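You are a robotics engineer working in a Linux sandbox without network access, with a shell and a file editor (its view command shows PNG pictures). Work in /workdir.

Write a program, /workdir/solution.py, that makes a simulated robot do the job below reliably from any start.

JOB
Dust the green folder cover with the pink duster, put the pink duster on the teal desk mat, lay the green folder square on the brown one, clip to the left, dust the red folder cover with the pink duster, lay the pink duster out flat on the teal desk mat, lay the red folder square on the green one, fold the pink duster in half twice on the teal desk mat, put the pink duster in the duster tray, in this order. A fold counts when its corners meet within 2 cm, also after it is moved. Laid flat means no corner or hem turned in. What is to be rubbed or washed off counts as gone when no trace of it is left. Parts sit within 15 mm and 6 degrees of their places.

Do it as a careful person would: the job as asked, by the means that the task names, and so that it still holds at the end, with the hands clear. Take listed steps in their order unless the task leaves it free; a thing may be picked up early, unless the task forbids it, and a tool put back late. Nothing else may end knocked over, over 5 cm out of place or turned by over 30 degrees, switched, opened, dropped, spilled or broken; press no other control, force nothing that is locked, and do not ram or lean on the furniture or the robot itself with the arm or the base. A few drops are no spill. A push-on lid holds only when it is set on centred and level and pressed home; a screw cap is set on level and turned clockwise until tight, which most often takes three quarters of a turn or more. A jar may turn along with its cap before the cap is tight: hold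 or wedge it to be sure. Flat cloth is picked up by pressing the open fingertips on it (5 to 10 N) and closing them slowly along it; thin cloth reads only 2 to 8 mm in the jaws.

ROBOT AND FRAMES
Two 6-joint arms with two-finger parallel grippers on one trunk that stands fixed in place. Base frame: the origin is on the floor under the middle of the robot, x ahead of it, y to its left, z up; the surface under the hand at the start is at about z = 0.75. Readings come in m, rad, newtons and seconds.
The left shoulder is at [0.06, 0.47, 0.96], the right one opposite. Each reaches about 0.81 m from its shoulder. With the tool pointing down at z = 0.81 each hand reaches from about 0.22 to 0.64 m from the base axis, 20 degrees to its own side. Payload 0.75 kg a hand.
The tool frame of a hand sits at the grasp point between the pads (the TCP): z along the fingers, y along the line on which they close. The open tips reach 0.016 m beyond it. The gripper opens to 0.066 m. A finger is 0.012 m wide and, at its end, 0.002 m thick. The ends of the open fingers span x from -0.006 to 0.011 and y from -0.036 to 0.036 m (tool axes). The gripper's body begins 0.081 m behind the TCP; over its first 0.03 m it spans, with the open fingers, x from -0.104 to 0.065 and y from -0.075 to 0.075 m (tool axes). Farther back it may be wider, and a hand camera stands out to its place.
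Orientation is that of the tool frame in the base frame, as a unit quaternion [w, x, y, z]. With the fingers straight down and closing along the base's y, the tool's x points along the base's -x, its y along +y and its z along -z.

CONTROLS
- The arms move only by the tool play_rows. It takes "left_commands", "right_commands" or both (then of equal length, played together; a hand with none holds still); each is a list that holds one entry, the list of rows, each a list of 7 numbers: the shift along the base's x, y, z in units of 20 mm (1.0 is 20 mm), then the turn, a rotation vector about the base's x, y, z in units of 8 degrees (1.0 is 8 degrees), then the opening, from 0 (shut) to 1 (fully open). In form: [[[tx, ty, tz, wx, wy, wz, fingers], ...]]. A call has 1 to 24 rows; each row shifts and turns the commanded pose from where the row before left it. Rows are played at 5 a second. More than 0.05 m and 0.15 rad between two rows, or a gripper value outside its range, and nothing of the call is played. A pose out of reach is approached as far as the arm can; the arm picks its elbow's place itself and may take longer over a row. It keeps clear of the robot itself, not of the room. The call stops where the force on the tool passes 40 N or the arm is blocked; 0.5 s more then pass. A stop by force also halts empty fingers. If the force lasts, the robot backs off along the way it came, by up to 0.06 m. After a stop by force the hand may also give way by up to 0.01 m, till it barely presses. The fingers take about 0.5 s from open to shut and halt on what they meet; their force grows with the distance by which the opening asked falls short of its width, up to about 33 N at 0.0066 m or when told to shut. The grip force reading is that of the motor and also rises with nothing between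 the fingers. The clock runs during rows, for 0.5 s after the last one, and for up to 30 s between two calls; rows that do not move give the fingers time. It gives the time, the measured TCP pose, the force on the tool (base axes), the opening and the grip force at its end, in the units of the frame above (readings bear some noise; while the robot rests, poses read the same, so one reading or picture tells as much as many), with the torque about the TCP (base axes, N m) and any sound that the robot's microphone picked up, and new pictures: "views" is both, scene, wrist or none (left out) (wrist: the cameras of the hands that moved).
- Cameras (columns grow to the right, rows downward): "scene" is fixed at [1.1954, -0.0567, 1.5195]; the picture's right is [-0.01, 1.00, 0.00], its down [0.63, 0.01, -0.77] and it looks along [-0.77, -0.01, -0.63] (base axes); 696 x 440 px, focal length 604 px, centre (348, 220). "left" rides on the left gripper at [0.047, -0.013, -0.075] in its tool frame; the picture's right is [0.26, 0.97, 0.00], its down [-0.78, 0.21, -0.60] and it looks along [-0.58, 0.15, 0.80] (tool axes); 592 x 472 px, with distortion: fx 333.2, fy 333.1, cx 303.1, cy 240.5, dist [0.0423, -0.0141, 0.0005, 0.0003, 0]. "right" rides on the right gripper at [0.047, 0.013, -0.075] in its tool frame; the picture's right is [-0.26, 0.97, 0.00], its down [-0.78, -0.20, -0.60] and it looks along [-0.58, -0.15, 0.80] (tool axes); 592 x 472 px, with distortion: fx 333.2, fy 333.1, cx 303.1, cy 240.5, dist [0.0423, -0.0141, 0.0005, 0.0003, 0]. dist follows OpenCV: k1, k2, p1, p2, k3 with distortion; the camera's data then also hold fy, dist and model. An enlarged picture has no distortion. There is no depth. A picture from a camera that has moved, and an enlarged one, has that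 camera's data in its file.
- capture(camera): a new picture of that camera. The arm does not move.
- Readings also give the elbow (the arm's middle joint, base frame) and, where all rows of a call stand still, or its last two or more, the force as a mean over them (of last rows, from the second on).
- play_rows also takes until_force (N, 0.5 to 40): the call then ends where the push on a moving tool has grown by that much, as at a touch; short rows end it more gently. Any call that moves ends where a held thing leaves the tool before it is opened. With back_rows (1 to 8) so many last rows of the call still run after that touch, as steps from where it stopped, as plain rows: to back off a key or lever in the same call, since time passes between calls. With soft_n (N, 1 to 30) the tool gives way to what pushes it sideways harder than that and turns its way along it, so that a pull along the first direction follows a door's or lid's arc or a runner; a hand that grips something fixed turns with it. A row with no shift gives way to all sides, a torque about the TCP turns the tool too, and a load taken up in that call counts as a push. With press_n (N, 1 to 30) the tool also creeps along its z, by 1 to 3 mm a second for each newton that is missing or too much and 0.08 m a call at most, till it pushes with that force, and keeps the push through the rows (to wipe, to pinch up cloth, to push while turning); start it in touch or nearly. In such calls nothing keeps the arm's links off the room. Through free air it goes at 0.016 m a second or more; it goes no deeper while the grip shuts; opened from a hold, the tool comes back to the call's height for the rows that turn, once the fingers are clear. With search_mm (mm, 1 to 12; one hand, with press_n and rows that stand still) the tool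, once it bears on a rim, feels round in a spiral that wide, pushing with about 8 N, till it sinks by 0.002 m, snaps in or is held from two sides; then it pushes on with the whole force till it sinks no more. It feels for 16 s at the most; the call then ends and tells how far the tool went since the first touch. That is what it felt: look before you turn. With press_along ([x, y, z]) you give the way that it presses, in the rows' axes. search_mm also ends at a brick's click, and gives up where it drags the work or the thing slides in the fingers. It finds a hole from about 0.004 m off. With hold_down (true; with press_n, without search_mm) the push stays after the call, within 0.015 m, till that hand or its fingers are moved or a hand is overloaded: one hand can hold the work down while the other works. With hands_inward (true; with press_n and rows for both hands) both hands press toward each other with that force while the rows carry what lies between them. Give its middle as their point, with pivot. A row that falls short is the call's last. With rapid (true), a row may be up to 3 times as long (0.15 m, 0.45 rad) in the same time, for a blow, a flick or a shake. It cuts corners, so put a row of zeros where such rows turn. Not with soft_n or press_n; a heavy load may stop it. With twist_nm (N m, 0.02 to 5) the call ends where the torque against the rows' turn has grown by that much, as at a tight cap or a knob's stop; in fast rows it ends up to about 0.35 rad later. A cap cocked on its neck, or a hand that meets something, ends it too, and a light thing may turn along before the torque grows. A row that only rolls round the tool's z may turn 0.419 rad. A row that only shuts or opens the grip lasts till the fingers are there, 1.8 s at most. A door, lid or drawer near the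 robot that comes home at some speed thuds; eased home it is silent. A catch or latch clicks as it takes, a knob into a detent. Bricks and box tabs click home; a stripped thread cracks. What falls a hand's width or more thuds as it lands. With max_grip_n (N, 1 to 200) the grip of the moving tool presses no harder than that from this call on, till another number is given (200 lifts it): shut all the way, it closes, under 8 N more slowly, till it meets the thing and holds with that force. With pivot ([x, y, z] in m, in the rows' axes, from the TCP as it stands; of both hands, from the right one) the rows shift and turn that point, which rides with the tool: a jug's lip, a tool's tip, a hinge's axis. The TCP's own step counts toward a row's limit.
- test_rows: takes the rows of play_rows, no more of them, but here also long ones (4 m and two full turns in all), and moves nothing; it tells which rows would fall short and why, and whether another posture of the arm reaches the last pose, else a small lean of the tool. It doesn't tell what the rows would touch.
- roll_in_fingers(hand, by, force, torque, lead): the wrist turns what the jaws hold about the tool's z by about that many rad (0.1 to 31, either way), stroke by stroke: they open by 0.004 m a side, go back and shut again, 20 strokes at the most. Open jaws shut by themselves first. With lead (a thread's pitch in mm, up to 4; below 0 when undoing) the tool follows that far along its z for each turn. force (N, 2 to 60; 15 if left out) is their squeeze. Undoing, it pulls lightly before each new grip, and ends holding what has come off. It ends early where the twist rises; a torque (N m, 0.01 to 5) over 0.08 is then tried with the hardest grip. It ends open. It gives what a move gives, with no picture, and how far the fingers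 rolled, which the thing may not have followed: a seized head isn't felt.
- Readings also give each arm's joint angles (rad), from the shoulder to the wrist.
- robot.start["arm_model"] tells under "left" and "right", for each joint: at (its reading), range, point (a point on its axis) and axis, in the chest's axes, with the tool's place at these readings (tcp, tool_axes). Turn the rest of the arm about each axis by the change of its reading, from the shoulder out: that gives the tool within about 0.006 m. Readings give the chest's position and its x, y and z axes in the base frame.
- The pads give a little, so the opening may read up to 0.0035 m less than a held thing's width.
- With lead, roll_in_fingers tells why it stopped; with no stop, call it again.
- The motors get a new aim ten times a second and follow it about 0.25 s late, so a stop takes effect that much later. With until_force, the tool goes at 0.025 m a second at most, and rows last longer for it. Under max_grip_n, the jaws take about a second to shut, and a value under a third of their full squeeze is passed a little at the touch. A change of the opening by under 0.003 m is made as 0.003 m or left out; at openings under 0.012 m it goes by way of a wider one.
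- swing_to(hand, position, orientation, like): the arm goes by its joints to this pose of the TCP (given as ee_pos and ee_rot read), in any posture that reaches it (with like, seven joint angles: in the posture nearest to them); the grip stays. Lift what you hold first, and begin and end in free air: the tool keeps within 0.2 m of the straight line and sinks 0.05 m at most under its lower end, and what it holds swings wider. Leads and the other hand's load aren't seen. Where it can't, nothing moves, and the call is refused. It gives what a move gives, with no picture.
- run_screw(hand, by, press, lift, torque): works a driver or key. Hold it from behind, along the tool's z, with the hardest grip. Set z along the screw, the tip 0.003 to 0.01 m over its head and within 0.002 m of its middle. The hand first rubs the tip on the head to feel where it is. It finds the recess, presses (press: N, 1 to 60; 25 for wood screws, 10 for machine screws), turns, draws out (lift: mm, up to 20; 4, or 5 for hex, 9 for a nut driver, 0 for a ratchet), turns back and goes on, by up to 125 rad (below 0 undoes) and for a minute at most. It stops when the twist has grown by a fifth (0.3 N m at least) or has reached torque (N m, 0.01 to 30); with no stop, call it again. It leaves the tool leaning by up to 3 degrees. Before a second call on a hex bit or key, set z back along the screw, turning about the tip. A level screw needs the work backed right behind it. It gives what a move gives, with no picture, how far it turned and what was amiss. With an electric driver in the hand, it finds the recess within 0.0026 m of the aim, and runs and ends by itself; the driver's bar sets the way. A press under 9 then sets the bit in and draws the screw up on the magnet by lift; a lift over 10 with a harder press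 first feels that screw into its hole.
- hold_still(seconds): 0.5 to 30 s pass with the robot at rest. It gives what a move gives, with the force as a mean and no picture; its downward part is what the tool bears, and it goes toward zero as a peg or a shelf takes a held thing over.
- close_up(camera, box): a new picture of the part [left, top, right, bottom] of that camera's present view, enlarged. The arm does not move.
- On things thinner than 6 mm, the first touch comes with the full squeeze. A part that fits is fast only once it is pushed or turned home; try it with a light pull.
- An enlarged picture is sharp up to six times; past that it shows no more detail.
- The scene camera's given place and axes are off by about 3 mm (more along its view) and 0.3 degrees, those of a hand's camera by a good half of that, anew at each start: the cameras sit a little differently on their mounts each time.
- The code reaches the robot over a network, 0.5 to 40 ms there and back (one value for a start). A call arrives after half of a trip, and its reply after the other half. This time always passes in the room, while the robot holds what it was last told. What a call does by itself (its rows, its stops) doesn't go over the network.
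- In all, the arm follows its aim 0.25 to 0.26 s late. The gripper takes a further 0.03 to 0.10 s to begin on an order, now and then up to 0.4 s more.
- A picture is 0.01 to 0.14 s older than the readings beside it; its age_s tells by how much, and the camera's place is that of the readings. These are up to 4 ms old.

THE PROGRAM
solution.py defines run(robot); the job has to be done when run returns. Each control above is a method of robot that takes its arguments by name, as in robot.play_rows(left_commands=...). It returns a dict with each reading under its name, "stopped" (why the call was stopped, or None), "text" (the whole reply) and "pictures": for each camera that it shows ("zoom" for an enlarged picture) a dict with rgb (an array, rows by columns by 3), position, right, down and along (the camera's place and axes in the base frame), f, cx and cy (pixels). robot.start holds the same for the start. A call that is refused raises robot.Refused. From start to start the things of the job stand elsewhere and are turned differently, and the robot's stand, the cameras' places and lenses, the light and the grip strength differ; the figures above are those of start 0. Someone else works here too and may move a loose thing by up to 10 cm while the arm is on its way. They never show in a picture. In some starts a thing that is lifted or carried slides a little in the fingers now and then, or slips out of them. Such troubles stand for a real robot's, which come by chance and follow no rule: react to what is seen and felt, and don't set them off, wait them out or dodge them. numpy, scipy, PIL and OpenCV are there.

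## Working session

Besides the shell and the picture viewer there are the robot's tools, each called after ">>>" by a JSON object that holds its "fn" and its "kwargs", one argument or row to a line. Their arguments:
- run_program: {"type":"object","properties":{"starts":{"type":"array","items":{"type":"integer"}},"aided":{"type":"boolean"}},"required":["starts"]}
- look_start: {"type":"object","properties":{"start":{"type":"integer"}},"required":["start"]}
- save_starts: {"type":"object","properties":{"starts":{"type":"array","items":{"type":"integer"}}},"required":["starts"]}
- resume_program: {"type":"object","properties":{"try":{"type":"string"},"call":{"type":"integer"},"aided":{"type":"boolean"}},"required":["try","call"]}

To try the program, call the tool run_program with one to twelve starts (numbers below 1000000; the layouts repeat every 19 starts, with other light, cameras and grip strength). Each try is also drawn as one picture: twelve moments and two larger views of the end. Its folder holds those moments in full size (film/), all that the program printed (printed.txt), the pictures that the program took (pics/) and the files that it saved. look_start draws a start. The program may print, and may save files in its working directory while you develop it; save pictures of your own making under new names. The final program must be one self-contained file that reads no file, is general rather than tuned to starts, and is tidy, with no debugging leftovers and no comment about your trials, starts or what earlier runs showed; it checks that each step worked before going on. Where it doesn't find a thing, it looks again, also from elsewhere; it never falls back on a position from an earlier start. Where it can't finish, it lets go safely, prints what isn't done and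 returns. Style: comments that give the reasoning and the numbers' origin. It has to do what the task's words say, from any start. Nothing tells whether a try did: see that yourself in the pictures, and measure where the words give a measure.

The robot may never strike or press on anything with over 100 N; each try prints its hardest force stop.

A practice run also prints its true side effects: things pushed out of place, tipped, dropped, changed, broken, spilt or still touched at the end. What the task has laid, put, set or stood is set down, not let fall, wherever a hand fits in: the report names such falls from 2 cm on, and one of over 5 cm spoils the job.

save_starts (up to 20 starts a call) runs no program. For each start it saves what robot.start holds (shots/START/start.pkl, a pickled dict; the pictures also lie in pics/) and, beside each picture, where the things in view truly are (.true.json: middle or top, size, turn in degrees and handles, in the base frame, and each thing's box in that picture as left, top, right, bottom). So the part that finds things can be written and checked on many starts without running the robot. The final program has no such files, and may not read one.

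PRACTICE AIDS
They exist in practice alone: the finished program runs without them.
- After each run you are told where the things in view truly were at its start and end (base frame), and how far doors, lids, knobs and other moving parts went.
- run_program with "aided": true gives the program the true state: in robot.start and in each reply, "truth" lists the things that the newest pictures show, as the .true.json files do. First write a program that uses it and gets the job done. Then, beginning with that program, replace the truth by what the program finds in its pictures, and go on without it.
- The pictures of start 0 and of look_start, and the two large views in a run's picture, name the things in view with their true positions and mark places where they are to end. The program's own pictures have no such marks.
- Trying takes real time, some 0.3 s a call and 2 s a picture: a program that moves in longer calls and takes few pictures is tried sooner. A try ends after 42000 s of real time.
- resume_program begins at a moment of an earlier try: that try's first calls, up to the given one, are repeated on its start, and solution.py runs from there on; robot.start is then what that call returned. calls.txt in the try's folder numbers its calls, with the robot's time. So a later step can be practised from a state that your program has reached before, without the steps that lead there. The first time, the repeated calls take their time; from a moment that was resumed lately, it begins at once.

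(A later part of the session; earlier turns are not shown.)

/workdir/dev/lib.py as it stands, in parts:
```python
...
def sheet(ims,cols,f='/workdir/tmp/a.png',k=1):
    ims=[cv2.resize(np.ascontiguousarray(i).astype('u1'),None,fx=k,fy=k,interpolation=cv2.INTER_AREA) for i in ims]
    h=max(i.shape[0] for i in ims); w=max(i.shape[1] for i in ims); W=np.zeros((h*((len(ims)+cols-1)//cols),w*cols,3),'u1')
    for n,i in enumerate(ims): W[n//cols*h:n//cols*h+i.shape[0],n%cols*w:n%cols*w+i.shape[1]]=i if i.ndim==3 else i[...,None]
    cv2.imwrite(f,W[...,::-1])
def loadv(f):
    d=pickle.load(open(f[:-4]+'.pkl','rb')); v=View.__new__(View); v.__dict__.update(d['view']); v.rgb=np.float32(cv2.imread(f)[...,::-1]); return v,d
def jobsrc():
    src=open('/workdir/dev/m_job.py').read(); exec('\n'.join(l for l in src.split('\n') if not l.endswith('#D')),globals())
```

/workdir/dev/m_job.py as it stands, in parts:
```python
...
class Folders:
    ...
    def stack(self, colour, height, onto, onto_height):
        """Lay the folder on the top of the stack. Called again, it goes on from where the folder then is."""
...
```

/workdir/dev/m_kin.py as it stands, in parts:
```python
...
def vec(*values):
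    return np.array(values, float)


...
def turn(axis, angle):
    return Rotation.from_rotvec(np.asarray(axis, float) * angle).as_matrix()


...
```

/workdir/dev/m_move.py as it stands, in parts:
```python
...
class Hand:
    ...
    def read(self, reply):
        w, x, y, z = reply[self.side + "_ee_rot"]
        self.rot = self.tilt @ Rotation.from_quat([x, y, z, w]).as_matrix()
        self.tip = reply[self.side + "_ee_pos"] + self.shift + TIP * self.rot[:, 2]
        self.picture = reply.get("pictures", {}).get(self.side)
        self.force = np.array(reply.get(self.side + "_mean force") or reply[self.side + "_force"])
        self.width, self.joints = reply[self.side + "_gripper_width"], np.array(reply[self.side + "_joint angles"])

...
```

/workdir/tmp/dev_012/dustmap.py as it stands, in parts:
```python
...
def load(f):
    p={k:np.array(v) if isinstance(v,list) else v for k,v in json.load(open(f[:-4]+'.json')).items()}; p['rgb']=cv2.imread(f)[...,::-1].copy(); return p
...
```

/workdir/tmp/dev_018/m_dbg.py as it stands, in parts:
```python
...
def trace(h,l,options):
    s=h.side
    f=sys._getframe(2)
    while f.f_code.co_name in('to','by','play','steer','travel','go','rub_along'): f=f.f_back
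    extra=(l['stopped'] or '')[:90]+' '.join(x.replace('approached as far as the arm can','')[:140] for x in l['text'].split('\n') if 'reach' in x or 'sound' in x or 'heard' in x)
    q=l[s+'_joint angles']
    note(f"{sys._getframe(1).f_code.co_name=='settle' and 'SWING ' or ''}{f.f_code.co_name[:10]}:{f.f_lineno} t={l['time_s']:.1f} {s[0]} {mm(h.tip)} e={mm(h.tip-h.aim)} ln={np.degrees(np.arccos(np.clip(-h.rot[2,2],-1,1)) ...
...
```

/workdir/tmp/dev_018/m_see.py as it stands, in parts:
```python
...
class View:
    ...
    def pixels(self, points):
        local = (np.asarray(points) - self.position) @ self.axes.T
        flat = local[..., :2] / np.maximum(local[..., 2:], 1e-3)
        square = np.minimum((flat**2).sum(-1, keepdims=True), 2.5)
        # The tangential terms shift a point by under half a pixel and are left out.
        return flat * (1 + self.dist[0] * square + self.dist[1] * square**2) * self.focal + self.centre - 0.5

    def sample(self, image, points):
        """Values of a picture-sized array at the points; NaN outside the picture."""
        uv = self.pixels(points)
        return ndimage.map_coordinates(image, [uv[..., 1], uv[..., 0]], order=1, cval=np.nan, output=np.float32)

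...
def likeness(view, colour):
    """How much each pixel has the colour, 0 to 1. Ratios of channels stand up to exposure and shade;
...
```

View /workdir/runs/019_start4023/film.png

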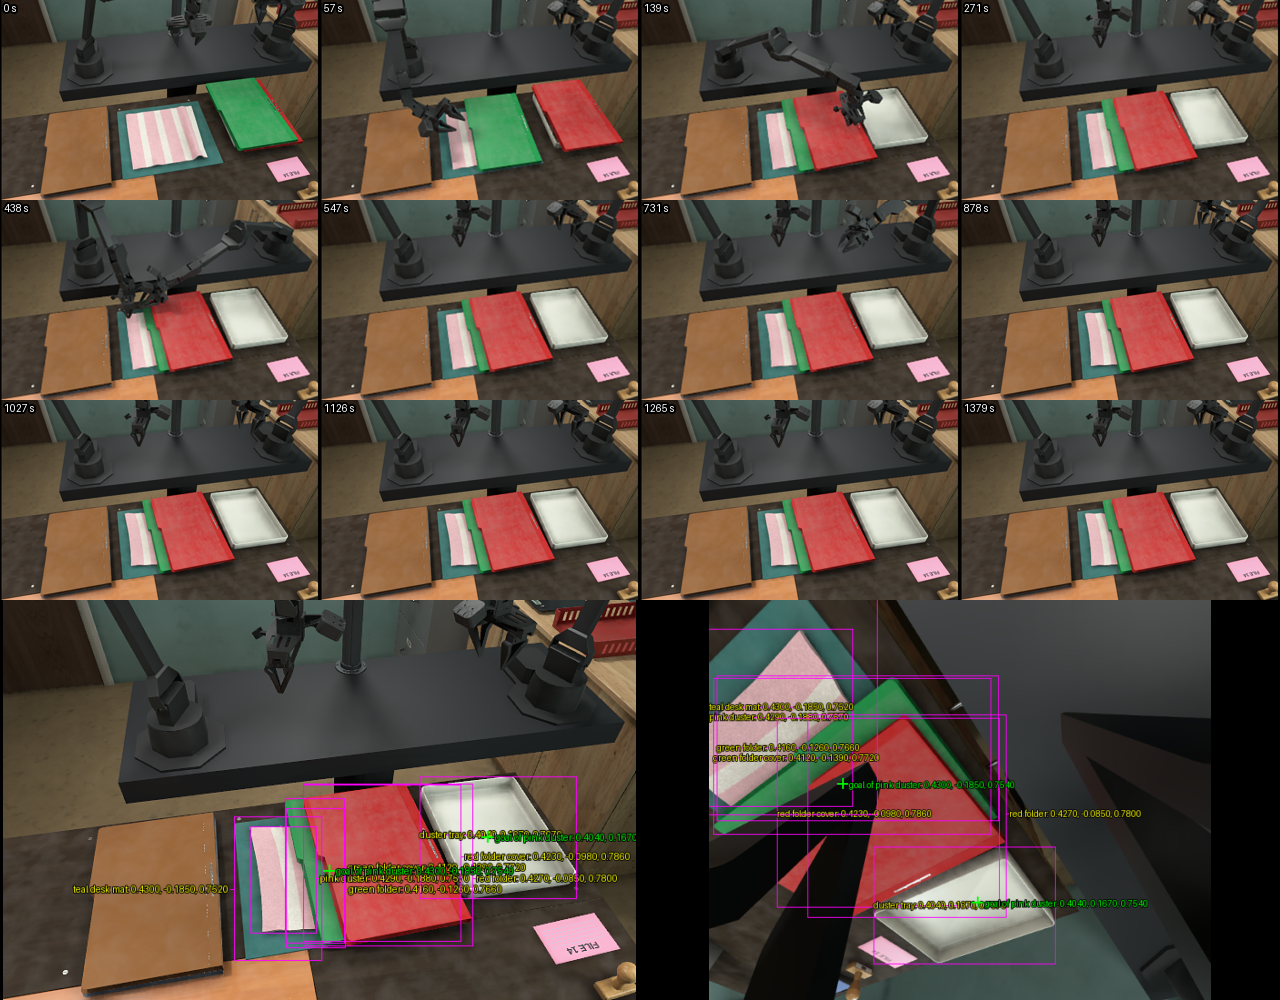

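```bash
cd /workdir; python - <<'E'
import re,glob
for f in sorted(glob.glob('runs/01[789]_*/trace.txt')):
    t=open(f).read().split('\n'); out=[]
    for i,l in enumerate(t):
        if l.startswith('carry_over'):
            P=[x for x in t[max(0,i-5):i] if x.startswith('pick:')][-2:]
            g=lambda x:re.search(r'w=(\S+) g=(\d+)',x).expand(r'\1/\2')
            c=[x for x in t[i:i+3] if x.startswith('## carried')]; tilt=''
            if c: tilt=[m for m in re.findall(r'\](-?\d+/\d+)',c[0]) if int(m.split('/')[1])>3]
            out.append(' '.join(map(g,P+[l]))+str(tilt).replace("'",''))
    print(f[5:8],f[14:18],' | '.join(out))
E
python - <<'E'
import pickle
s=pickle.load(open('/workdir/shots/0/start.pkl','rb')); print([k for k in s]); print(s['text'][:1500])
E
```

```text
017 2015 14.4/25 13.7/25 14.0/25 | 14.4/25 13.7/25 14.0/25 | 14.4/23 13.7/21 14.4/23
017 2016 
017 2017 14.5/17 15.2/20 15.8/20 | 14.9/20 14.5/19 15.5/22 | 14.9/20 14.5/19 15.5/21
017 2021 
017 2022 14.0/30 13.7/30 14.2/30 | 14.4/29 13.8/28 14.3/29
017 2024 14.6/33 13.4/30 13.9/32 | 14.6/34 13.7/31 14.2/32 | 14.6/34 13.7/31 14.2/33
017 2025 17.2/22 13.8/20 14.5/21 | 16.4/17 13.8/23 14.1/23
017 2026 14.6/26 13.7/26 15.3/26 | 14.7/25 14.0/22 14.7/25
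017 2027 15.4/24 14.0/20 15.1/25 | 15.4/31 13.8/25 14.3/28
017 2028 13.9/25 14.6/25 14.6/25 | 14.3/19 14.6/20 0.0/19
017 2030 14.3/32 13.4/32 14.5/32
017 2031 15.1/20 14.2/18 15.4/21 | 15.4/20 14.2/18 15.9/22
018 2016 14.4/25 13.7/24 14.4/25[6/24] | 14.4/26 13.7/24 14.4/25[7/24]
018 2021 14.0/28 13.6/27 13.6/27 | 13.6/27[5/22] | 14.0/30 13.6/29 14.0/30[2/21] | 14.3/30 13.6/28 14.0/29[1/21]
018 2026 14.6/25 13.7/23 14.4/24[3/24] | 14.6/26 13.8/26 15.1/26[3/27]
018 2030 15.1/23 14.1/21 15.5/25[1/35] | 14.7/32 13.9/29 14.3/30[5/28] | 14.7/32 13.9/29 14.3/29[5/28]
018 3003 14.6/26 13.6/23 14.3/25[8/23] | 14.6/26 13.6/24 14.3/25[7/24]
018 3005 14.5/23 14.7/23 15.3/23[-2/28] | 14.5/20 15.1/21 15.3/22[-3/28]
018 3006 13.6/30 13.5/30 13.9/32[3/20] | 13.5/31 13.5/30 14.0/32[4/20]
018 3007 13.7/28 13.9/28 14.4/30[7/20] | 13.7/28 13.7/28 13.9/30[1/20]
018 3011 14.9/22 14.0/20 14.9/22[2/28] | 14.9/22 14.0/21 14.9/22[2/28] | 14.9/22 14.0/21 14.9/22[2/28]
018 3012 14.3/29 13.6/27 14.0/29[0/23] | 14.3/29 13.6/26 14.1/29[1/23]
018 3015 15.1/33 13.6/28 13.9/28[-3/25] | 15.1/33 13.6/32 13.8/33[-4/26]
018 3017 14.5/25 14.1/24 14.7/26[0/27] | 14.5/26 14.1/25 14.5/26[1/26] | 14.5/26 14.1/25 14.7/26[1/26]
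019 4009 14.4/26 14.0/25 14.4/26[2/28] | 15.2/28 13.6/24 14.4/26[0/29]
019 4011 14.3/25 13.6/23 14.3/25[6/24] | 14.7/24 14.0/22 14.3/24[5/25]
019 4012 14.6/24 14.0/24 14.6/24[-3/25] | 14.3/24 14.0/23 14.6/24[-4/25] | 14.3/24 14.0/23 14.6/24[-4/25]
019 4015 14.0/24 13.7/22 14.4/24[4/24] | 14.4/23 13.7/22 14.4/24[3/25] | 14.4/23 13.7/22 14.8/25[3/25]
019 4016 14.3/17 14.9/19 14.9/19[1/24] | 13.9/16 15.2/19 15.2/19[0/24]
019 4017 14.3/18 15.0/18 15.2/19[1/27] | 14.5/18 15.0/18 15.4/20[1/28]
019 4019 14.0/29 13.7/27 14.0/29[2/23] | 14.3/30 13.7/27 14.0/29[3/23]
019 4020 15.8/21 13.8/17 14.9/19[1/35] | 17.3/17 13.7/18 13.9/19[12/32]
019 4022 14.6/28 13.8/26 14.0/27[-2/26]
019 4023 14.3/13 15.4/16 0.0/14 | 14.4/20 14.9/20 0.0/16
019 4026 14.8/30 13.7/27 14.1/28[2/26] | 14.8/29 13.7/26 14.1/27[3/27]
019 4027 14.4/33 13.7/32 14.1/33[2/22] | 14.1/30 13.7/27 14.1/29[0/21]
['stopped', 'text', 'time_s', 'left_ee_pos', 'left_ee_rot', 'left_force', 'left_torque', 'left_gripper_width', 'left_grasp_force', 'left_joint angles', 'left_elbow', 'right_ee_pos', 'right_ee_rot', 'right_force', 'right_torque', 'right_gripper_width', 'right_grasp_force', 'right_joint angles', 'right_elbow', 'chest position', 'chest axes', 'pictures', 'arm_model']
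time_s: 0.0
left_ee_pos: [0.2983, 0.2942, 1.1322]
left_ee_rot: [-0.008, 0.001, 1.0, 0.004]
left_force: [0.0, -0.5, 0.0]
left_torque: [0.04, -0.02, 0.03]
left_gripper_width: 0.066
left_grasp_force: 0.1
left_joint angles: [0.634, -0.173, 0.0, 1.522, 0.002, 1.81, 0.632]
left_elbow: [0.0661, 0.466, 1.2659]
right_ee_pos: [0.2853, -0.0423, 1.0818]
right_ee_rot: [-0.005, -0.004, 1.0, -0.01]
right_force: [-0.4, -0.5, -0.5]
right_torque: [-0.01, 0.01, 0.04]
right_gripper_width: 0.066
right_grasp_force: 0.2
right_joint angles: [1.086, 0.529, 0.0, 0.728, 0.0, 1.908, 1.079]
right_elbow: [0.154, -0.2909, 1.189]
chest position: [-0.0001, 0.0002, 0.9603]
chest axes: [[1.0, 0.0, 0.0], [0.0, 1.0, 0.0], [0.0, 0.0, 1.0]]
```

```bash
cd /workdir; cat > tmp/i2.py <<'E'
exec(open('/workdir/dev/lib.py').read())
ims=[]
for d,tag,i in [('019_start4023','raised',0),('019_start4023','raised',2),('019_start4020','raised',0),('019_start4020','carried',0),('019_start4020','raised',1),('019_start4020','carried',1),('019_start4027','raised',0),('019_start4027','carried',0),('018_start2030','carried',0),('019_start4017','carried',0),('019_start4016','carried',0),('017_start2028','raised',1)]:
    f=sorted(glob.glob(f'runs/{d}/v*_{tag}_scene.png'))[i]
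    v,D=loadv(f); tip=D['hands']['right'][0]; c=v.pixels(tip).astype(int); r=int(np.linalg.norm(v.pixels(tip+.09*Y)-v.pixels(tip)))
    im=cv2.copyMakeBorder(v.rgb,400,400,400,400,0)[c[1]+400-r:c[1]+400+r,c[0]+400-r:c[0]+400+r]
    im=cv2.resize(im,(350,350),interpolation=cv2.INTER_CUBIC).clip(0,255); ims.append(255*(im/255)**.7)
sheet(ims,4)
E
python tmp/i2.py; grep -n 'pick:\|carry_over:\|## raised\|## tab\|## carried\|## slid' runs/019_start4020/trace.txt runs/017_start2028/trace.txt | grep -v 'pick:142[47]\|ln=5' | cut -d: -f3- | cut -c1-170
```

```text
## slid green[511 201 806]1/0 red f[504 284 792]-1/0 tray[504 269 767]-1/0
## slid green[516 187 806]3/0 red f[504 284 792]-1/0 tray[504 269 767]-1/0
## tab green[516 187 806]3/0 red f[504 284 792]-1/0 tray[504 269 767]-1/0
pick:1436 t=57.6 r [513 122 870] e=[-3 0 -12] ln=70 F=[12 10 -4] w=15.8 g=21  
## raised green[514 200 840]2/17 red f[504 284 792]-1/0 tray[504 269 767]-1/0
pick:1442 t=58.7 r [513 107 904] e=[-4 0 -33] ln=68 F=[11 10 -9] w=13.8 g=17  
carry_over:1446 t=63.7 r [474 -549 939] e=[0 1 1] ln=71 F=[-7 5 -2] w=14.9 g=19  
## carried green[477 -487 874]1/35 brown[480 -425 771]1/0 grey [480 -425 757]0/0
## slid red f[511 228 792]-2/0 tray[503 278 767]-5/0
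## slid red f[513 225 792]-3/0 tray[504 278 767]-6/0
pick:1429 t=219.1 r [512 145 791] e=[5 -9 7] ln=70 F=[-2 -8 14] w=58.9 g=0 q4=2.1 
## tab red f[513 225 792]-3/0 tray[504 278 767]-6/0
pick:1436 t=220.7 r [508 148 795] e=[0 0 0] ln=70 F=[3 4 0] w=35.2 g=10 q4=2.0 right hand out of reach : row 4 (row 4: the arm can't take that pose from this posture; sho
pick:1436 t=223.9 r [496 167 845] e=[-5 -2 -20] ln=69 F=[1 1 -2] w=17.3 g=17  
## raised red f[511 241 823]-3/16 tray[502 277 767]-6/0
pick:1442 t=225.6 r [488 157 882] e=[-12 4 -38] ln=68 F=[12 14 -10] w=13.7 g=18  
carry_over:1446 t=230.9 r [477 -547 947] e=[-7 4 -2] ln=71 F=[-8 5 -3] w=13.9 g=19  
## carried green[480 -427 785]4/0 red f[477 -481 886]12/32 brown[480 -425 771]1/0 grey [480 -425 757]0/0
pick:1313 t=179.2 r [421 60 870] e=[-3 -4 -24] ln=69 F=[6 5 -7] w=13.9 g=25  
pick:1319 t=180.4 r [422 48 919] e=[-4 -1 -30] ln=68 F=[9 10 -10] w=14.6 g=25  
carry_over:1323 t=185.7 r [420 -653 946] e=[-3 3 -3] ln=71 F=[-7 10 -2] w=14.6 g=25  
pick:1313 t=526.4 r [397 78 853] e=[-2 -6 -23] ln=67 F=[4 5 -7] w=14.3 g=19 q4=1.9 
pick:1319 t=527.6 r [394 67 908] e=[-5 -2 -23] ln=67 F=[8 9 -10] w=14.6 g=20 q4=1.8 
carry_over:1323 t=530.5 r [404 -187 936] e=[0 0 0] ln=69 F=[-3 0 0] w=0.0 g=19  stopped in row 9 (right hand): the held thing left the tool; the commanded pose is now the
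pick:1313 t=551.1 r [416 -170 866] e=[-1 1 -5] ln=70 F=[5 2 -6] w=0.0 g=19 q4=1.8 
pick:1313 t=597.4 r [413 -170 867] e=[-3 2 -5] ln=70 F=[3 1 -6] w=0.0 g=19 q4=1.8 
pick:1313 t=643.5 r [414 -169 865] e=[-2 2 -7] ln=70 F=[3 2 -6] w=0.0 g=18 q4=1.8 
```

View /workdir/tmp/a.png

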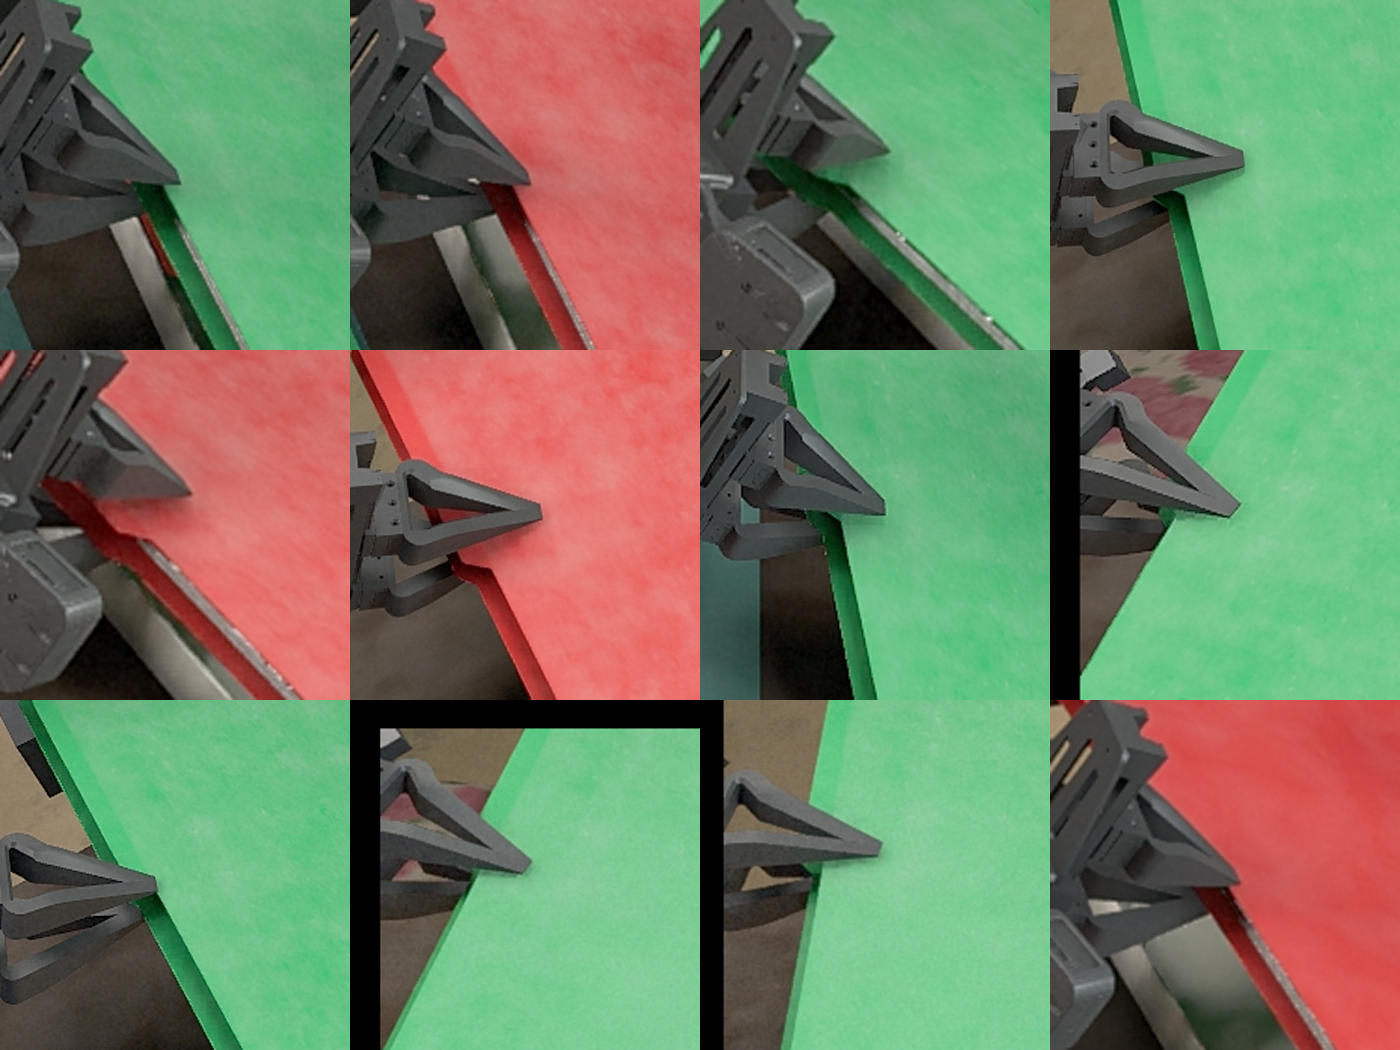

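```bash
cd /workdir; cat > tmp/b1.py <<'E'
exec(open('/workdir/dev/lib.py').read()); jobsrc()
ims=[]
for d in sorted(glob.glob('runs/01[89]_*')):
    out=[]
    for f in sorted(glob.glob(d+'/v*_raised_scene.png')):
        v,D=loadv(f); tip,rot,w=D['hands']['right']
        if w<.009: continue
        T=D['truth']; n=max((k for k in T if k in('green folder','red folder')),key=lambda k:T[k]['tilt']); t=T[n]; col=n.split()[0]
        bias=(D['mat']['middle']-T['teal desk mat']['centre'])*[1,1,0] if 'teal desk mat' in T else 0
        A=turn(Z,np.radians(t['yaw']+90))@turn(X,-np.radians(t['tilt'])); edge=t['centre']+A@vec(0,-.122,.007)
        loc=(tip-bias-edge)@A
        u,s=np.meshgrid(np.arange(-.05,.04,.0007),np.arange(-.02,.085,.0007),indexing='ij')
        P=edge+bias+np.stack([u,s,0*u],-1)@A.T
        im=np.stack([v.sample(v.rgb[...,c],P) for c in range(3)],-1); L=v.sample(likeness(v,col),P)
        rows=(np.abs(u[:,0]-loc[0])<.02); dark=(L[rows]<.5); 
        deep=s[0][np.flatnonzero(dark.sum(0)>=4)].max() if (dark.sum(0)>=4).any() else np.nan
        out.append(f"{col[0]} read{loc[1]*1000:3.0f} z{loc[2]*1000+7:3.0f} true{deep*1000:3.0f}"); im=np.nan_to_num(im).copy(); im[:,28]=255; ims.append(im[::-1,::-1])
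    print(d[5:8],d[-4:],int(d[-4:])%19,' | '.join(out),v.position.round(1))
sheet(ims,10)
E
python tmp/b1.py
```

```text
018 2016 2 g read 36 z  2 true 42 | r read 35 z  1 true 41 [-0.2  0.3  1.6]
018 2021 7 g read 35 z -2 true 42 | g read 36 z -2 true 44 | r read 35 z -2 true 43 [-0.5  0.5  1.7]
018 2026 12 g read 35 z -0 true 32 | r read 33 z  0 true 31 [ 0.9 -0.4  1.7]
018 2030 16 g read 30 z  2 true 18 | r read 33 z  2 true 22 [ 0.9 -0.5  1.6]
018 3003 1 g read 23 z  6 true  1 | r read 25 z  5 true  4 [ 0.8 -0.8  1.5]
018 3005 3 g read 36 z -2 true 30 | r read 34 z -2 true 29 [ 1.  -0.2  1.7]
018 3006 4 g read 36 z -2 true 48 | r read 34 z -3 true 47 [ 1.4 -0.2  1.8]
018 3007 5 g read 20 z-20 true 47 | r read 37 z-19 true 69 [ 1.  -0.6  1.4]
018 3011 9 g read 26 z  9 true 30 | r read 28 z  9 true 32 [1.1 0.1 1.5]
018 3012 10 g read 35 z  5 true 46 | r read 33 z  5 true 44 [ 0.9 -0.6  1.5]
018 3015 13 g read 34 z  2 true 81 | r read 37 z  2 true 85 [ 0.8 -0.8  1.5]
018 3017 15 g read 30 z -2 true 19 | r read 31 z -3 true 21 [ 1.  -0.1  1.7]
019 4009 0 g read 37 z  7 true 37 | r read 37 z  6 true 36 [ 1.2 -0.1  1.5]
019 4011 2 g read 32 z  3 true 42 | r read 30 z  3 true 41 [ 1.  -0.4  1.6]
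019 4012 3 g read 35 z -1 true 31 | r read 35 z -2 true 32 [1.2 0.  1.4]
019 4015 6 g read 32 z  6 true 39 | r read 32 z  6 true 39 [ 0.9 -0.4  1.7]
019 4016 7 g read 36 z -2 true 40 | r read 34 z -4 true 38 [ 1.1 -0.2  1.6]
019 4017 8 g read 35 z  2 true 39 | r read 34 z  1 true 37 [ 1.1 -0.1  1.6]
019 4019 10 g read 36 z  7 true 44 | r read 33 z  7 true 40 [ 1.1 -0.3  1.5]
019 4020 11 g read 33 z  5 true 50 | r read 25 z -5 true 37 [ 1.  -0.5  1.6]
019 4022 13 g read 41 z  2 true 82 [ 0.9 -0.7  1.5]
019 4023 14 g read 32 z -5 true 20 | r read 33 z -4 true 23 [ 1.  -0.3  1.6]
019 4026 17 g read 30 z  3 true 85 | r read 31 z  2 true 85 [ 0.6 -0.8  1.4]
019 4027 18 g read 35 z -1 true 37 | r read 28 z -0 true 31 [1.1 0.  1.6]
```

View /workdir/tmp/a.png

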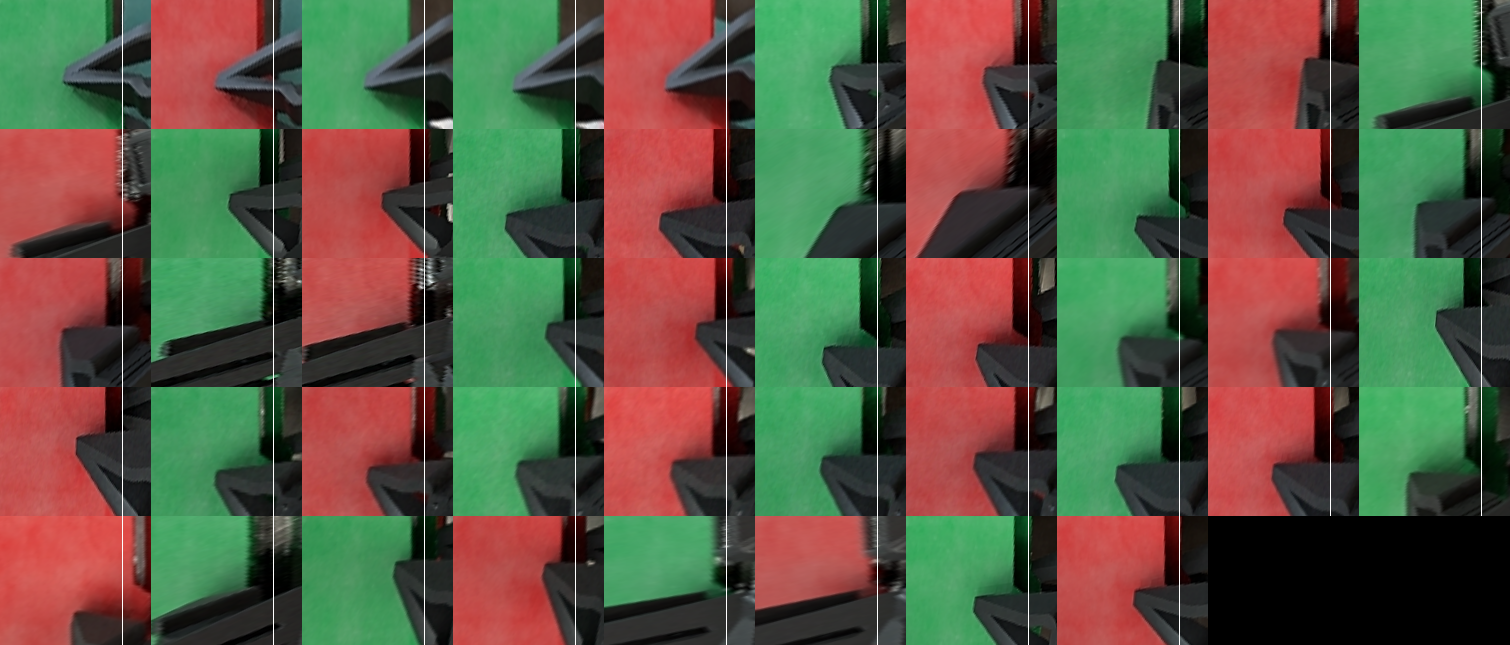

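```bash
cd /workdir; awk '/### lay the red/,/### fold/' runs/019_start4022/trace.txt | grep -v '^  \|Trace\|^$\|park:' | cut -c1-165 | head -52; echo; awk '/### lay the red/,/## raised/' runs/019_start4020/trace.txt | grep 'pick\|##' | cut -c1-260; grep -m3 '## laid\|## scene' runs/019_start4020/trace.txt
```

```text
### lay the red folder on the green one
## find from_scene red [495 302 799] -1.5 0.98
push_spine:1386 t=186.3 l [443 453 998] e=[-5 -1 -1] ln=2 F=[-8 0 -4] w=66.0 g=0  
push_spine:1386 t=186.3 r [439 134 800] e=[-1 -6 -2] ln=55 F=[-8 -9 5] w=65.8 g=0  
# moved? red [0 0 0] 0.93
push_spine:1390 t=187.5 r [441 165 789] e=[-1 -6 -4] ln=57 F=[-10 -12 5] w=65.8 g=0  
push_spine:1391 t=189.1 r [451 187 794] e=[0 0 0] ln=70 F=[0 0 -1] w=65.8 g=0 q4=2.1 stopped in row 4 (right hand): the force on the tool passed its limit at 40 N (t
<run_path>.Blocked: stopped in row 4 (right hand): the force on the tool passed its limit at 40 N (the readings are from after the stop); the commanded pose is now t
let_go_saf:1566 t=191.0 l [439 453 1047] e=[-4 0 -8] ln=3 F=[0 2 -4] w=66.0 g=0  
let_go_saf:1566 t=193.1 r [416 125 793] e=[-5 1 -7] ln=69 F=[7 9 -8] w=65.8 g=0 q4=2.5 
## find from_scene red [494 308 799] -3.0 0.98
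push_spine:1386 t=204.6 l [444 459 997] e=[-8 -2 -2] ln=2 F=[-8 0 -3] w=66.0 g=0  
push_spine:1386 t=204.6 r [435 139 785] e=[0 -9 -17] ln=54 F=[-8 -9 5] w=65.8 g=0  
# moved? red [0 0 0] 0.91
push_spine:1390 t=205.8 r [435 176 789] e=[-2 -6 -18] ln=55 F=[-11 -13 4] w=65.8 g=0  
push_spine:1391 t=207.1 r [447 197 795] e=[7 -6 -10] ln=70 F=[2 -1 5] w=65.8 g=0 q4=2.1 
push:1349 t=209.0 l [492 357 838] e=[-4 2 4] ln=1 F=[2 -1 4] w=66.0 g=0  
push:1350 t=209.9 l [496 355 814] e=[-4 2 3] ln=0 F=[1 0 4] w=66.0 g=0  
push:1351 t=210.8 l [496 355 805] e=[-4 2 4] ln=0 F=[2 0 3] w=66.0 g=0  
feel_down:270 t=211.5 l [496 355 801] e=[-5 3 4] ln=0 F=[1 0 7] w=66.0 g=0  
feel_down:270 t=212.2 l [496 355 801] e=[-5 3 8] ln=0 F=[0 1 9] w=66.0 g=0  
push:1355 t=214.2 l [493 452 826] e=[-8 -2 -7] ln=1 F=[10 -1 -3] w=66.0 g=0  
push:1356 t=215.1 l [503 453 819] e=[-7 -4 3] ln=1 F=[0 0 2] w=66.0 g=0  
push:1357 t=216.2 l [502 453 799] e=[-5 3 4] ln=0 F=[1 1 3] w=66.0 g=0  
push:1359 t=217.1 l [498 436 793] e=[-8 2 2] ln=1 F=[-3 1 4] w=66.0 g=0  
push:1362 t=218.2 l [498 378 793] e=[-8 11 0] ln=1 F=[-8 5 5] w=66.0 g=0  
push:1363 t=219.1 l [496 362 794] e=[-8 7 -2] ln=0 F=[-4 3 2] w=66.0 g=0  
push:1364 t=220.9 l [496 384 903] e=[-10 -1 -13] ln=1 F=[0 0 -5] w=66.0 g=0  
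## slid red f[503 231 792]-3/0 tray[499 282 767]-6/0
push_spine:1395 t=222.6 r [426 127 794] e=[-10 3 -19] ln=69 F=[6 11 -4] w=65.3 g=0 q4=2.5 
## find from_scene red [498 249 799] -3.0 0.95
## find from_scene green [527 -423 792] -0.5 0.7
pick:1424 t=232.5 r [464 76 830] e=[0 -4 -8] ln=54 F=[2 2 4] w=59.8 g=0  
# moved? red [0 0 0] 0.81
pick:1427 t=233.7 r [467 109 807] e=[-4 -8 -16] ln=55 F=[-10 -11 4] w=59.8 g=0  
pick:1428 t=235.0 r [481 144 790] e=[-2 -9 -18] ln=57 F=[-10 -10 5] w=59.8 g=0  
pick:1429 t=236.5 r [484 167 795] e=[0 0 0] ln=70 F=[-1 -2 1] w=59.8 g=0 q4=2.0 stopped in row 3 (right hand): the force on the tool passed its limit at 40 N (the re
<run_path>.Blocked: stopped in row 3 (right hand): the force on the tool passed its limit at 40 N (the readings are from after the stop); the commanded pose is now t
let_go_saf:1566 t=238.4 l [157 222 1074] e=[-1 1 -3] ln=1 F=[0 3 -5] w=66.0 g=0  
let_go_saf:1566 t=240.5 r [449 108 798] e=[-2 3 -3] ln=70 F=[8 10 -5] w=59.8 g=0 q4=2.5 
### fold the duster twice

### lay the red folder on the green one
## find from_scene red [513 294 799] -0.8 0.97
## slid red f[511 228 792]-2/0 tray[503 278 767]-5/0
## find from_scene red [519 236 799] -1.8 0.97
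## slid red f[513 225 792]-3/0 tray[504 278 767]-6/0
## find from_scene red [521 234 799] -3.4 0.95
## find from_scene green [485 -420 792] 4.1 0.8
pick:1424 t=214.9 r [487 61 843] e=[1 -5 5] ln=55 F=[1 1 3] w=59.5 g=0  
pick:1427 t=216.4 r [490 93 808] e=[-3 -9 -2] ln=55 F=[-9 -10 4] w=59.5 g=0  
pick:1428 t=217.7 r [501 131 791] e=[-3 -8 -3] ln=59 F=[-10 -11 4] w=59.5 g=0  
pick:1429 t=219.1 r [512 145 791] e=[5 -9 7] ln=70 F=[-2 -8 14] w=58.9 g=0 q4=2.1 
## tab red f[513 225 792]-3/0 tray[504 278 767]-6/0
pick:1436 t=220.7 r [508 148 795] e=[0 0 0] ln=70 F=[3 4 0] w=35.2 g=10 q4=2.0 right hand out of reach : row 4 (row 4: the arm can't take that pose from this posture; short by 0.006 m and 0.105 rad)
pick:1436 t=223.9 r [496 167 845] e=[-5 -2 -20] ln=69 F=[1 1 -2] w=17.3 g=17  
## raised red f[511 241 823]-3/16 tray[502 277 767]-6/0
## laid [[337 -12 758] [347 -251 757] [616 -239 757] [594 57 757]] 0.94 0.794 
## scene [[337 -12 758] [347 -251 757] [616 -239 757] [594 57 757]] 0.94 0.794 
## laid [[337 -13 758] [347 -251 757] [616 -239 757] [594 57 757]] 0.94 0.794 
```

```bash
cd /workdir; python tmp/f2.py 019 down,shut,lifted,placed; for s in 4016 4026 4019 4011 4012; do echo $s; awk '/## fold1/,/## inspect/' runs/019_start$s/trace.txt | grep '# cal\|# off\|# err\|# bias' | cut -c3- | tr '\n' ';' | cut -c1-520; echo; done; python dev/foldsum.py 019 fold1 | grep -v run_path
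```

```text
4009 down  c0 -68   5   0 c3 -65  16  -8 z766 | shut  c0 -63  21   7 c3 -58  28   2 z762 | lifte c0 -59  27  -8 c3 -53  34  -9 z786 ln23 w4.0 | place c0 -65 -25   3 c3 -15  25  32 z781 | rel   c0 -77 -26 -12 c3 -81 -16  -6 c2 -74 -14 -24
4011 down  c0 -70   1  -2 c3 -65  14 -10 z768 | shut  c0 -64  15   5 c3 -55  27   0 z765 | lifte c0 -59  25  -4 c3 -45  35  -6 z786 ln23 w4.2 | place c0 -70 -17  -1 c3 -59  -9   5 z782 | rel   c0 -72 -20 -16 c3 -64 -13  -3 c2 -79  -4 -25
4012 down  c0 -76  -1  -2 c3 -66  11 -10 z768 | shut  c0 -67  17  14 c3 -55  24   8 z761 | lifte c0 -60  27   3 c3 -45  36  -5 z785 ln17 w4.3 | place c0 -67 -30   4 c3 -58 -22   7 z780 | rel   c0 -69 -33 -15 c3 -65 -25  -4 c2 -66 -13 -23
4015 down  c0 -68  -1  -1 c3 -65  14  -8 z767 | shut  c0 -62  21  10 c3 -53  31  10 z760 | lifte c0 -56  30  -1 c3 -48  37   2 z787 ln17 w4.3 | place c0 -66 -23   0 c3 -58 -12  11 z778 | rel   c0 -69 -23 -11 c3 -65 -16   1 c2 -71  -5 -21
4016 down  c0 -63   3   0 c3 -61  15  -7 z765 | shut  c0 -61  14  21 c3 -52  21  19 z756 | lifte c0 -61  13  17 c3 -52  19  20 z782 ln21 w4.7 | place c0 -65 -22  12 c3 -53 -17  18 z780 | rel   c0 -80 -26 -16 c3 -72 -22  -6 c2 -67 -10 -23
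4017 down  c0 -64   5  -1 c3 -62  17  -8 z765 | shut  c0 -60  18   6 c3 -55  29   3 z763 | lifte c0 -56  27   0 c3 -48  35  -5 z784 ln23 w4.4 | place c0 -60 -25  -2 c3 -54 -14   0 z780 | rel   c0 -64 -26 -11 c3 -63 -15  -3 c2 -68 -11 -23
4019 down  c0 -65  -3   2 c3 -66  14  -3 z764 | shut  c0 -61  15  15 c3 -51  32  -1 z758 | lifte c0 -60  22  10 c3 -36  42 -16 z789 ln17 w5.0 | place c0 -67 -23  15 c3  -5  38  25 z778 | rel   c0 -77 -25 -11 c3 -72 -27  -3 c2 -68  -5 -21
4022 down  c0 -72   4  -2 c3 -68  12  -5 z768 | shut  c0 -68  15   5 c3 -59  24   2 z765 | lifte c0 -63  23  -6 c3 -55  29  -6 z783 ln31 w4.2 | place c0 -69 -26   0 c3 -61 -18   3 z782 | rel   c0 -71 -28 -18 c3 -65 -20  -7 c2 -75 -10 -25
4026 down  c0 -69   2   1 c3 -64  15  -7 z764 | shut  c0 -64  15  14 c3 -54  28  12 z758 | lifte c0 -64  17  12 c3 -51  30   8 z779 ln24 w4.1 | place c0 -68 -25   7 c3 -15  16  25 z781 | rel   c0 -82 -28 -15 c3 -78 -22  -8 c2 -70 -11 -24
4027 down  c0 -65   5   1 c3 -62  15  -6 z764 | shut  c0 -58  10  16 c3 -50  18  14 z763 | lifte c0 -52  22   9 c3 -46  25   9 z781 ln25 w4.2 | place c0 -61 -16   1 c3 -52 -12  14 z779 | rel   c0 -65 -18 -11 c3 -61 -13  -5 c2 -68  -6 -22
4016
err strip [-3 -3] [-6 -11];cal right 57 [0 2 0] [0.5 0.1 0.9];cal right 62 [3 -3 -2] [-0.9 -0.9 -1.3];off low right [-7 -5 45] w 42.2;off down right [0 0 5] w 42.2;off shut right [4 -14 -5] w 6.5;off lifted right [2 -32 21] w 4.7;err dragged [0 0] [8 5];err target [3 -10] [4 -3];off placed right [1 1 2] w 4.3;cal right 93 [-1 -1 2] [-0.5  0.2 -0.7];

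4026
err strip [-9 12] [-5 0];cal right 49 [0 0 0] [-0.4  0.3 -0.1];cal right 58 [-2 3 0] [ 1.5 -0.5 -0.4];off low right [-1 -2 43] w 42.2;off down right [0 0 4] w 42.2;off shut right [2 -17 -3] w 4.4;off lifted right [4 -35 18] w 4.1;err dragged [3 -8] [2 12];err target [6 -9] [3 -2];off placed right [1 1 3] w 4.1;cal right 60 [0 1 0] [ 0.2 -0.2 -0.2];

4019
err strip [-4 -3] [-5 -16];cal right 98 [-2 2 -2] [-0.5  0.2 -0.1];cal right 98 [1 1 -2] [ 0.4 -1.4 -0.1];off low right [-3 -3 47] w 42.0;off down right [1 1 4] w 42.0;off shut right [-1 -19 -3] w 5.3;off lifted right [-2 -36 28] w 5.0;err dragged [-1 2] [6 2];err target [0 -14] [0 -2];off placed right [2 0 0] w 4.8;cal right 101 [1 2 0] [ 0.3 -0.5 -0.1];

4011
err strip [-2 3] [0 -9];cal right 54 [0 0 0] [-0.4 -1.   0.8];cal right 63 [-1 6 1] [-0.2  1.5 -1.5];off low right [-6 -7 48] w 42.0;off down right [3 3 8] w 42.0;off shut right [4 -12 4] w 5.9;off lifted right [2 -34 25] w 4.2;err dragged [-3 5] [-6 18];err target [9 -11] [7 -4];off placed right [3 1 4] w 4.2;cal right 93 [-2 5 1] [ 1.   1.  -0.9];

4012
err strip [-5 -1] [-7 -13];cal right 95 [3 3 2] [-0.9  1.   0.2];cal right 96 [-1 -4 -2] [ 0.3 -0.9  0.5];off low right [-4 -5 48] w 42.1;off down right [2 3 7] w 42.1;off shut right [2 -15 0] w 6.7;off lifted right [-1 -37 24] w 4.3;err dragged [-4 8] [-4 13];err target [-3 -5] [-1 2];off placed right [2 0 2] w 4.3;cal right 95 [-3 0 -2] [ 0.1 -0.9 -0.3];

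4009 0 (0.07 0.03 0.01) yaw 18
  fold1    L top-bot  -3 -11 R top-bot  -3  -7
4011 2 (0.09 0.03 0.014) yaw 17
  fold1    L top-bot  -5 -13 R top-bot  -2 -12
4012 3 (0.07 0.03 0.01) yaw 11
  fold1    L top-bot -10 -12 R top-bot  -4 -11
4015 6 (0.07 0.03 0.01) yaw 1
  fold1    L top-bot  -3 -15 R top-bot  -3  -7
4016 7 (0.09 0.03 0.014) yaw 18
  fold1    L top-bot  -2 -12 R top-bot  -5  -7
4017 8 (0.07 0.03 0.01) yaw 19
  fold1    L top-bot  -2 -12 R top-bot   0 -10
4019 10 (0.09 0.03 0.014) yaw 3
  fold1    L top-bot   1 -17 R top-bot  -2 -13
4020 11 (0.09 0.03 0.014) yaw 0
4022 13 (0.09 0.03 0.014) yaw 18
  fold1    L top-bot  -5  -8 R top-bot   0  -9
4023 14 (0.07 0.03 0.01) yaw 0
4026 17 (0.09 0.03 0.014) yaw 18
  fold1    L top-bot  -4 -13 R top-bot   0 -13
4027 18 (0.07 0.03 0.01) yaw 19
  fold1    L top-bot  -3  -9 R top-bot  -6 -12
```

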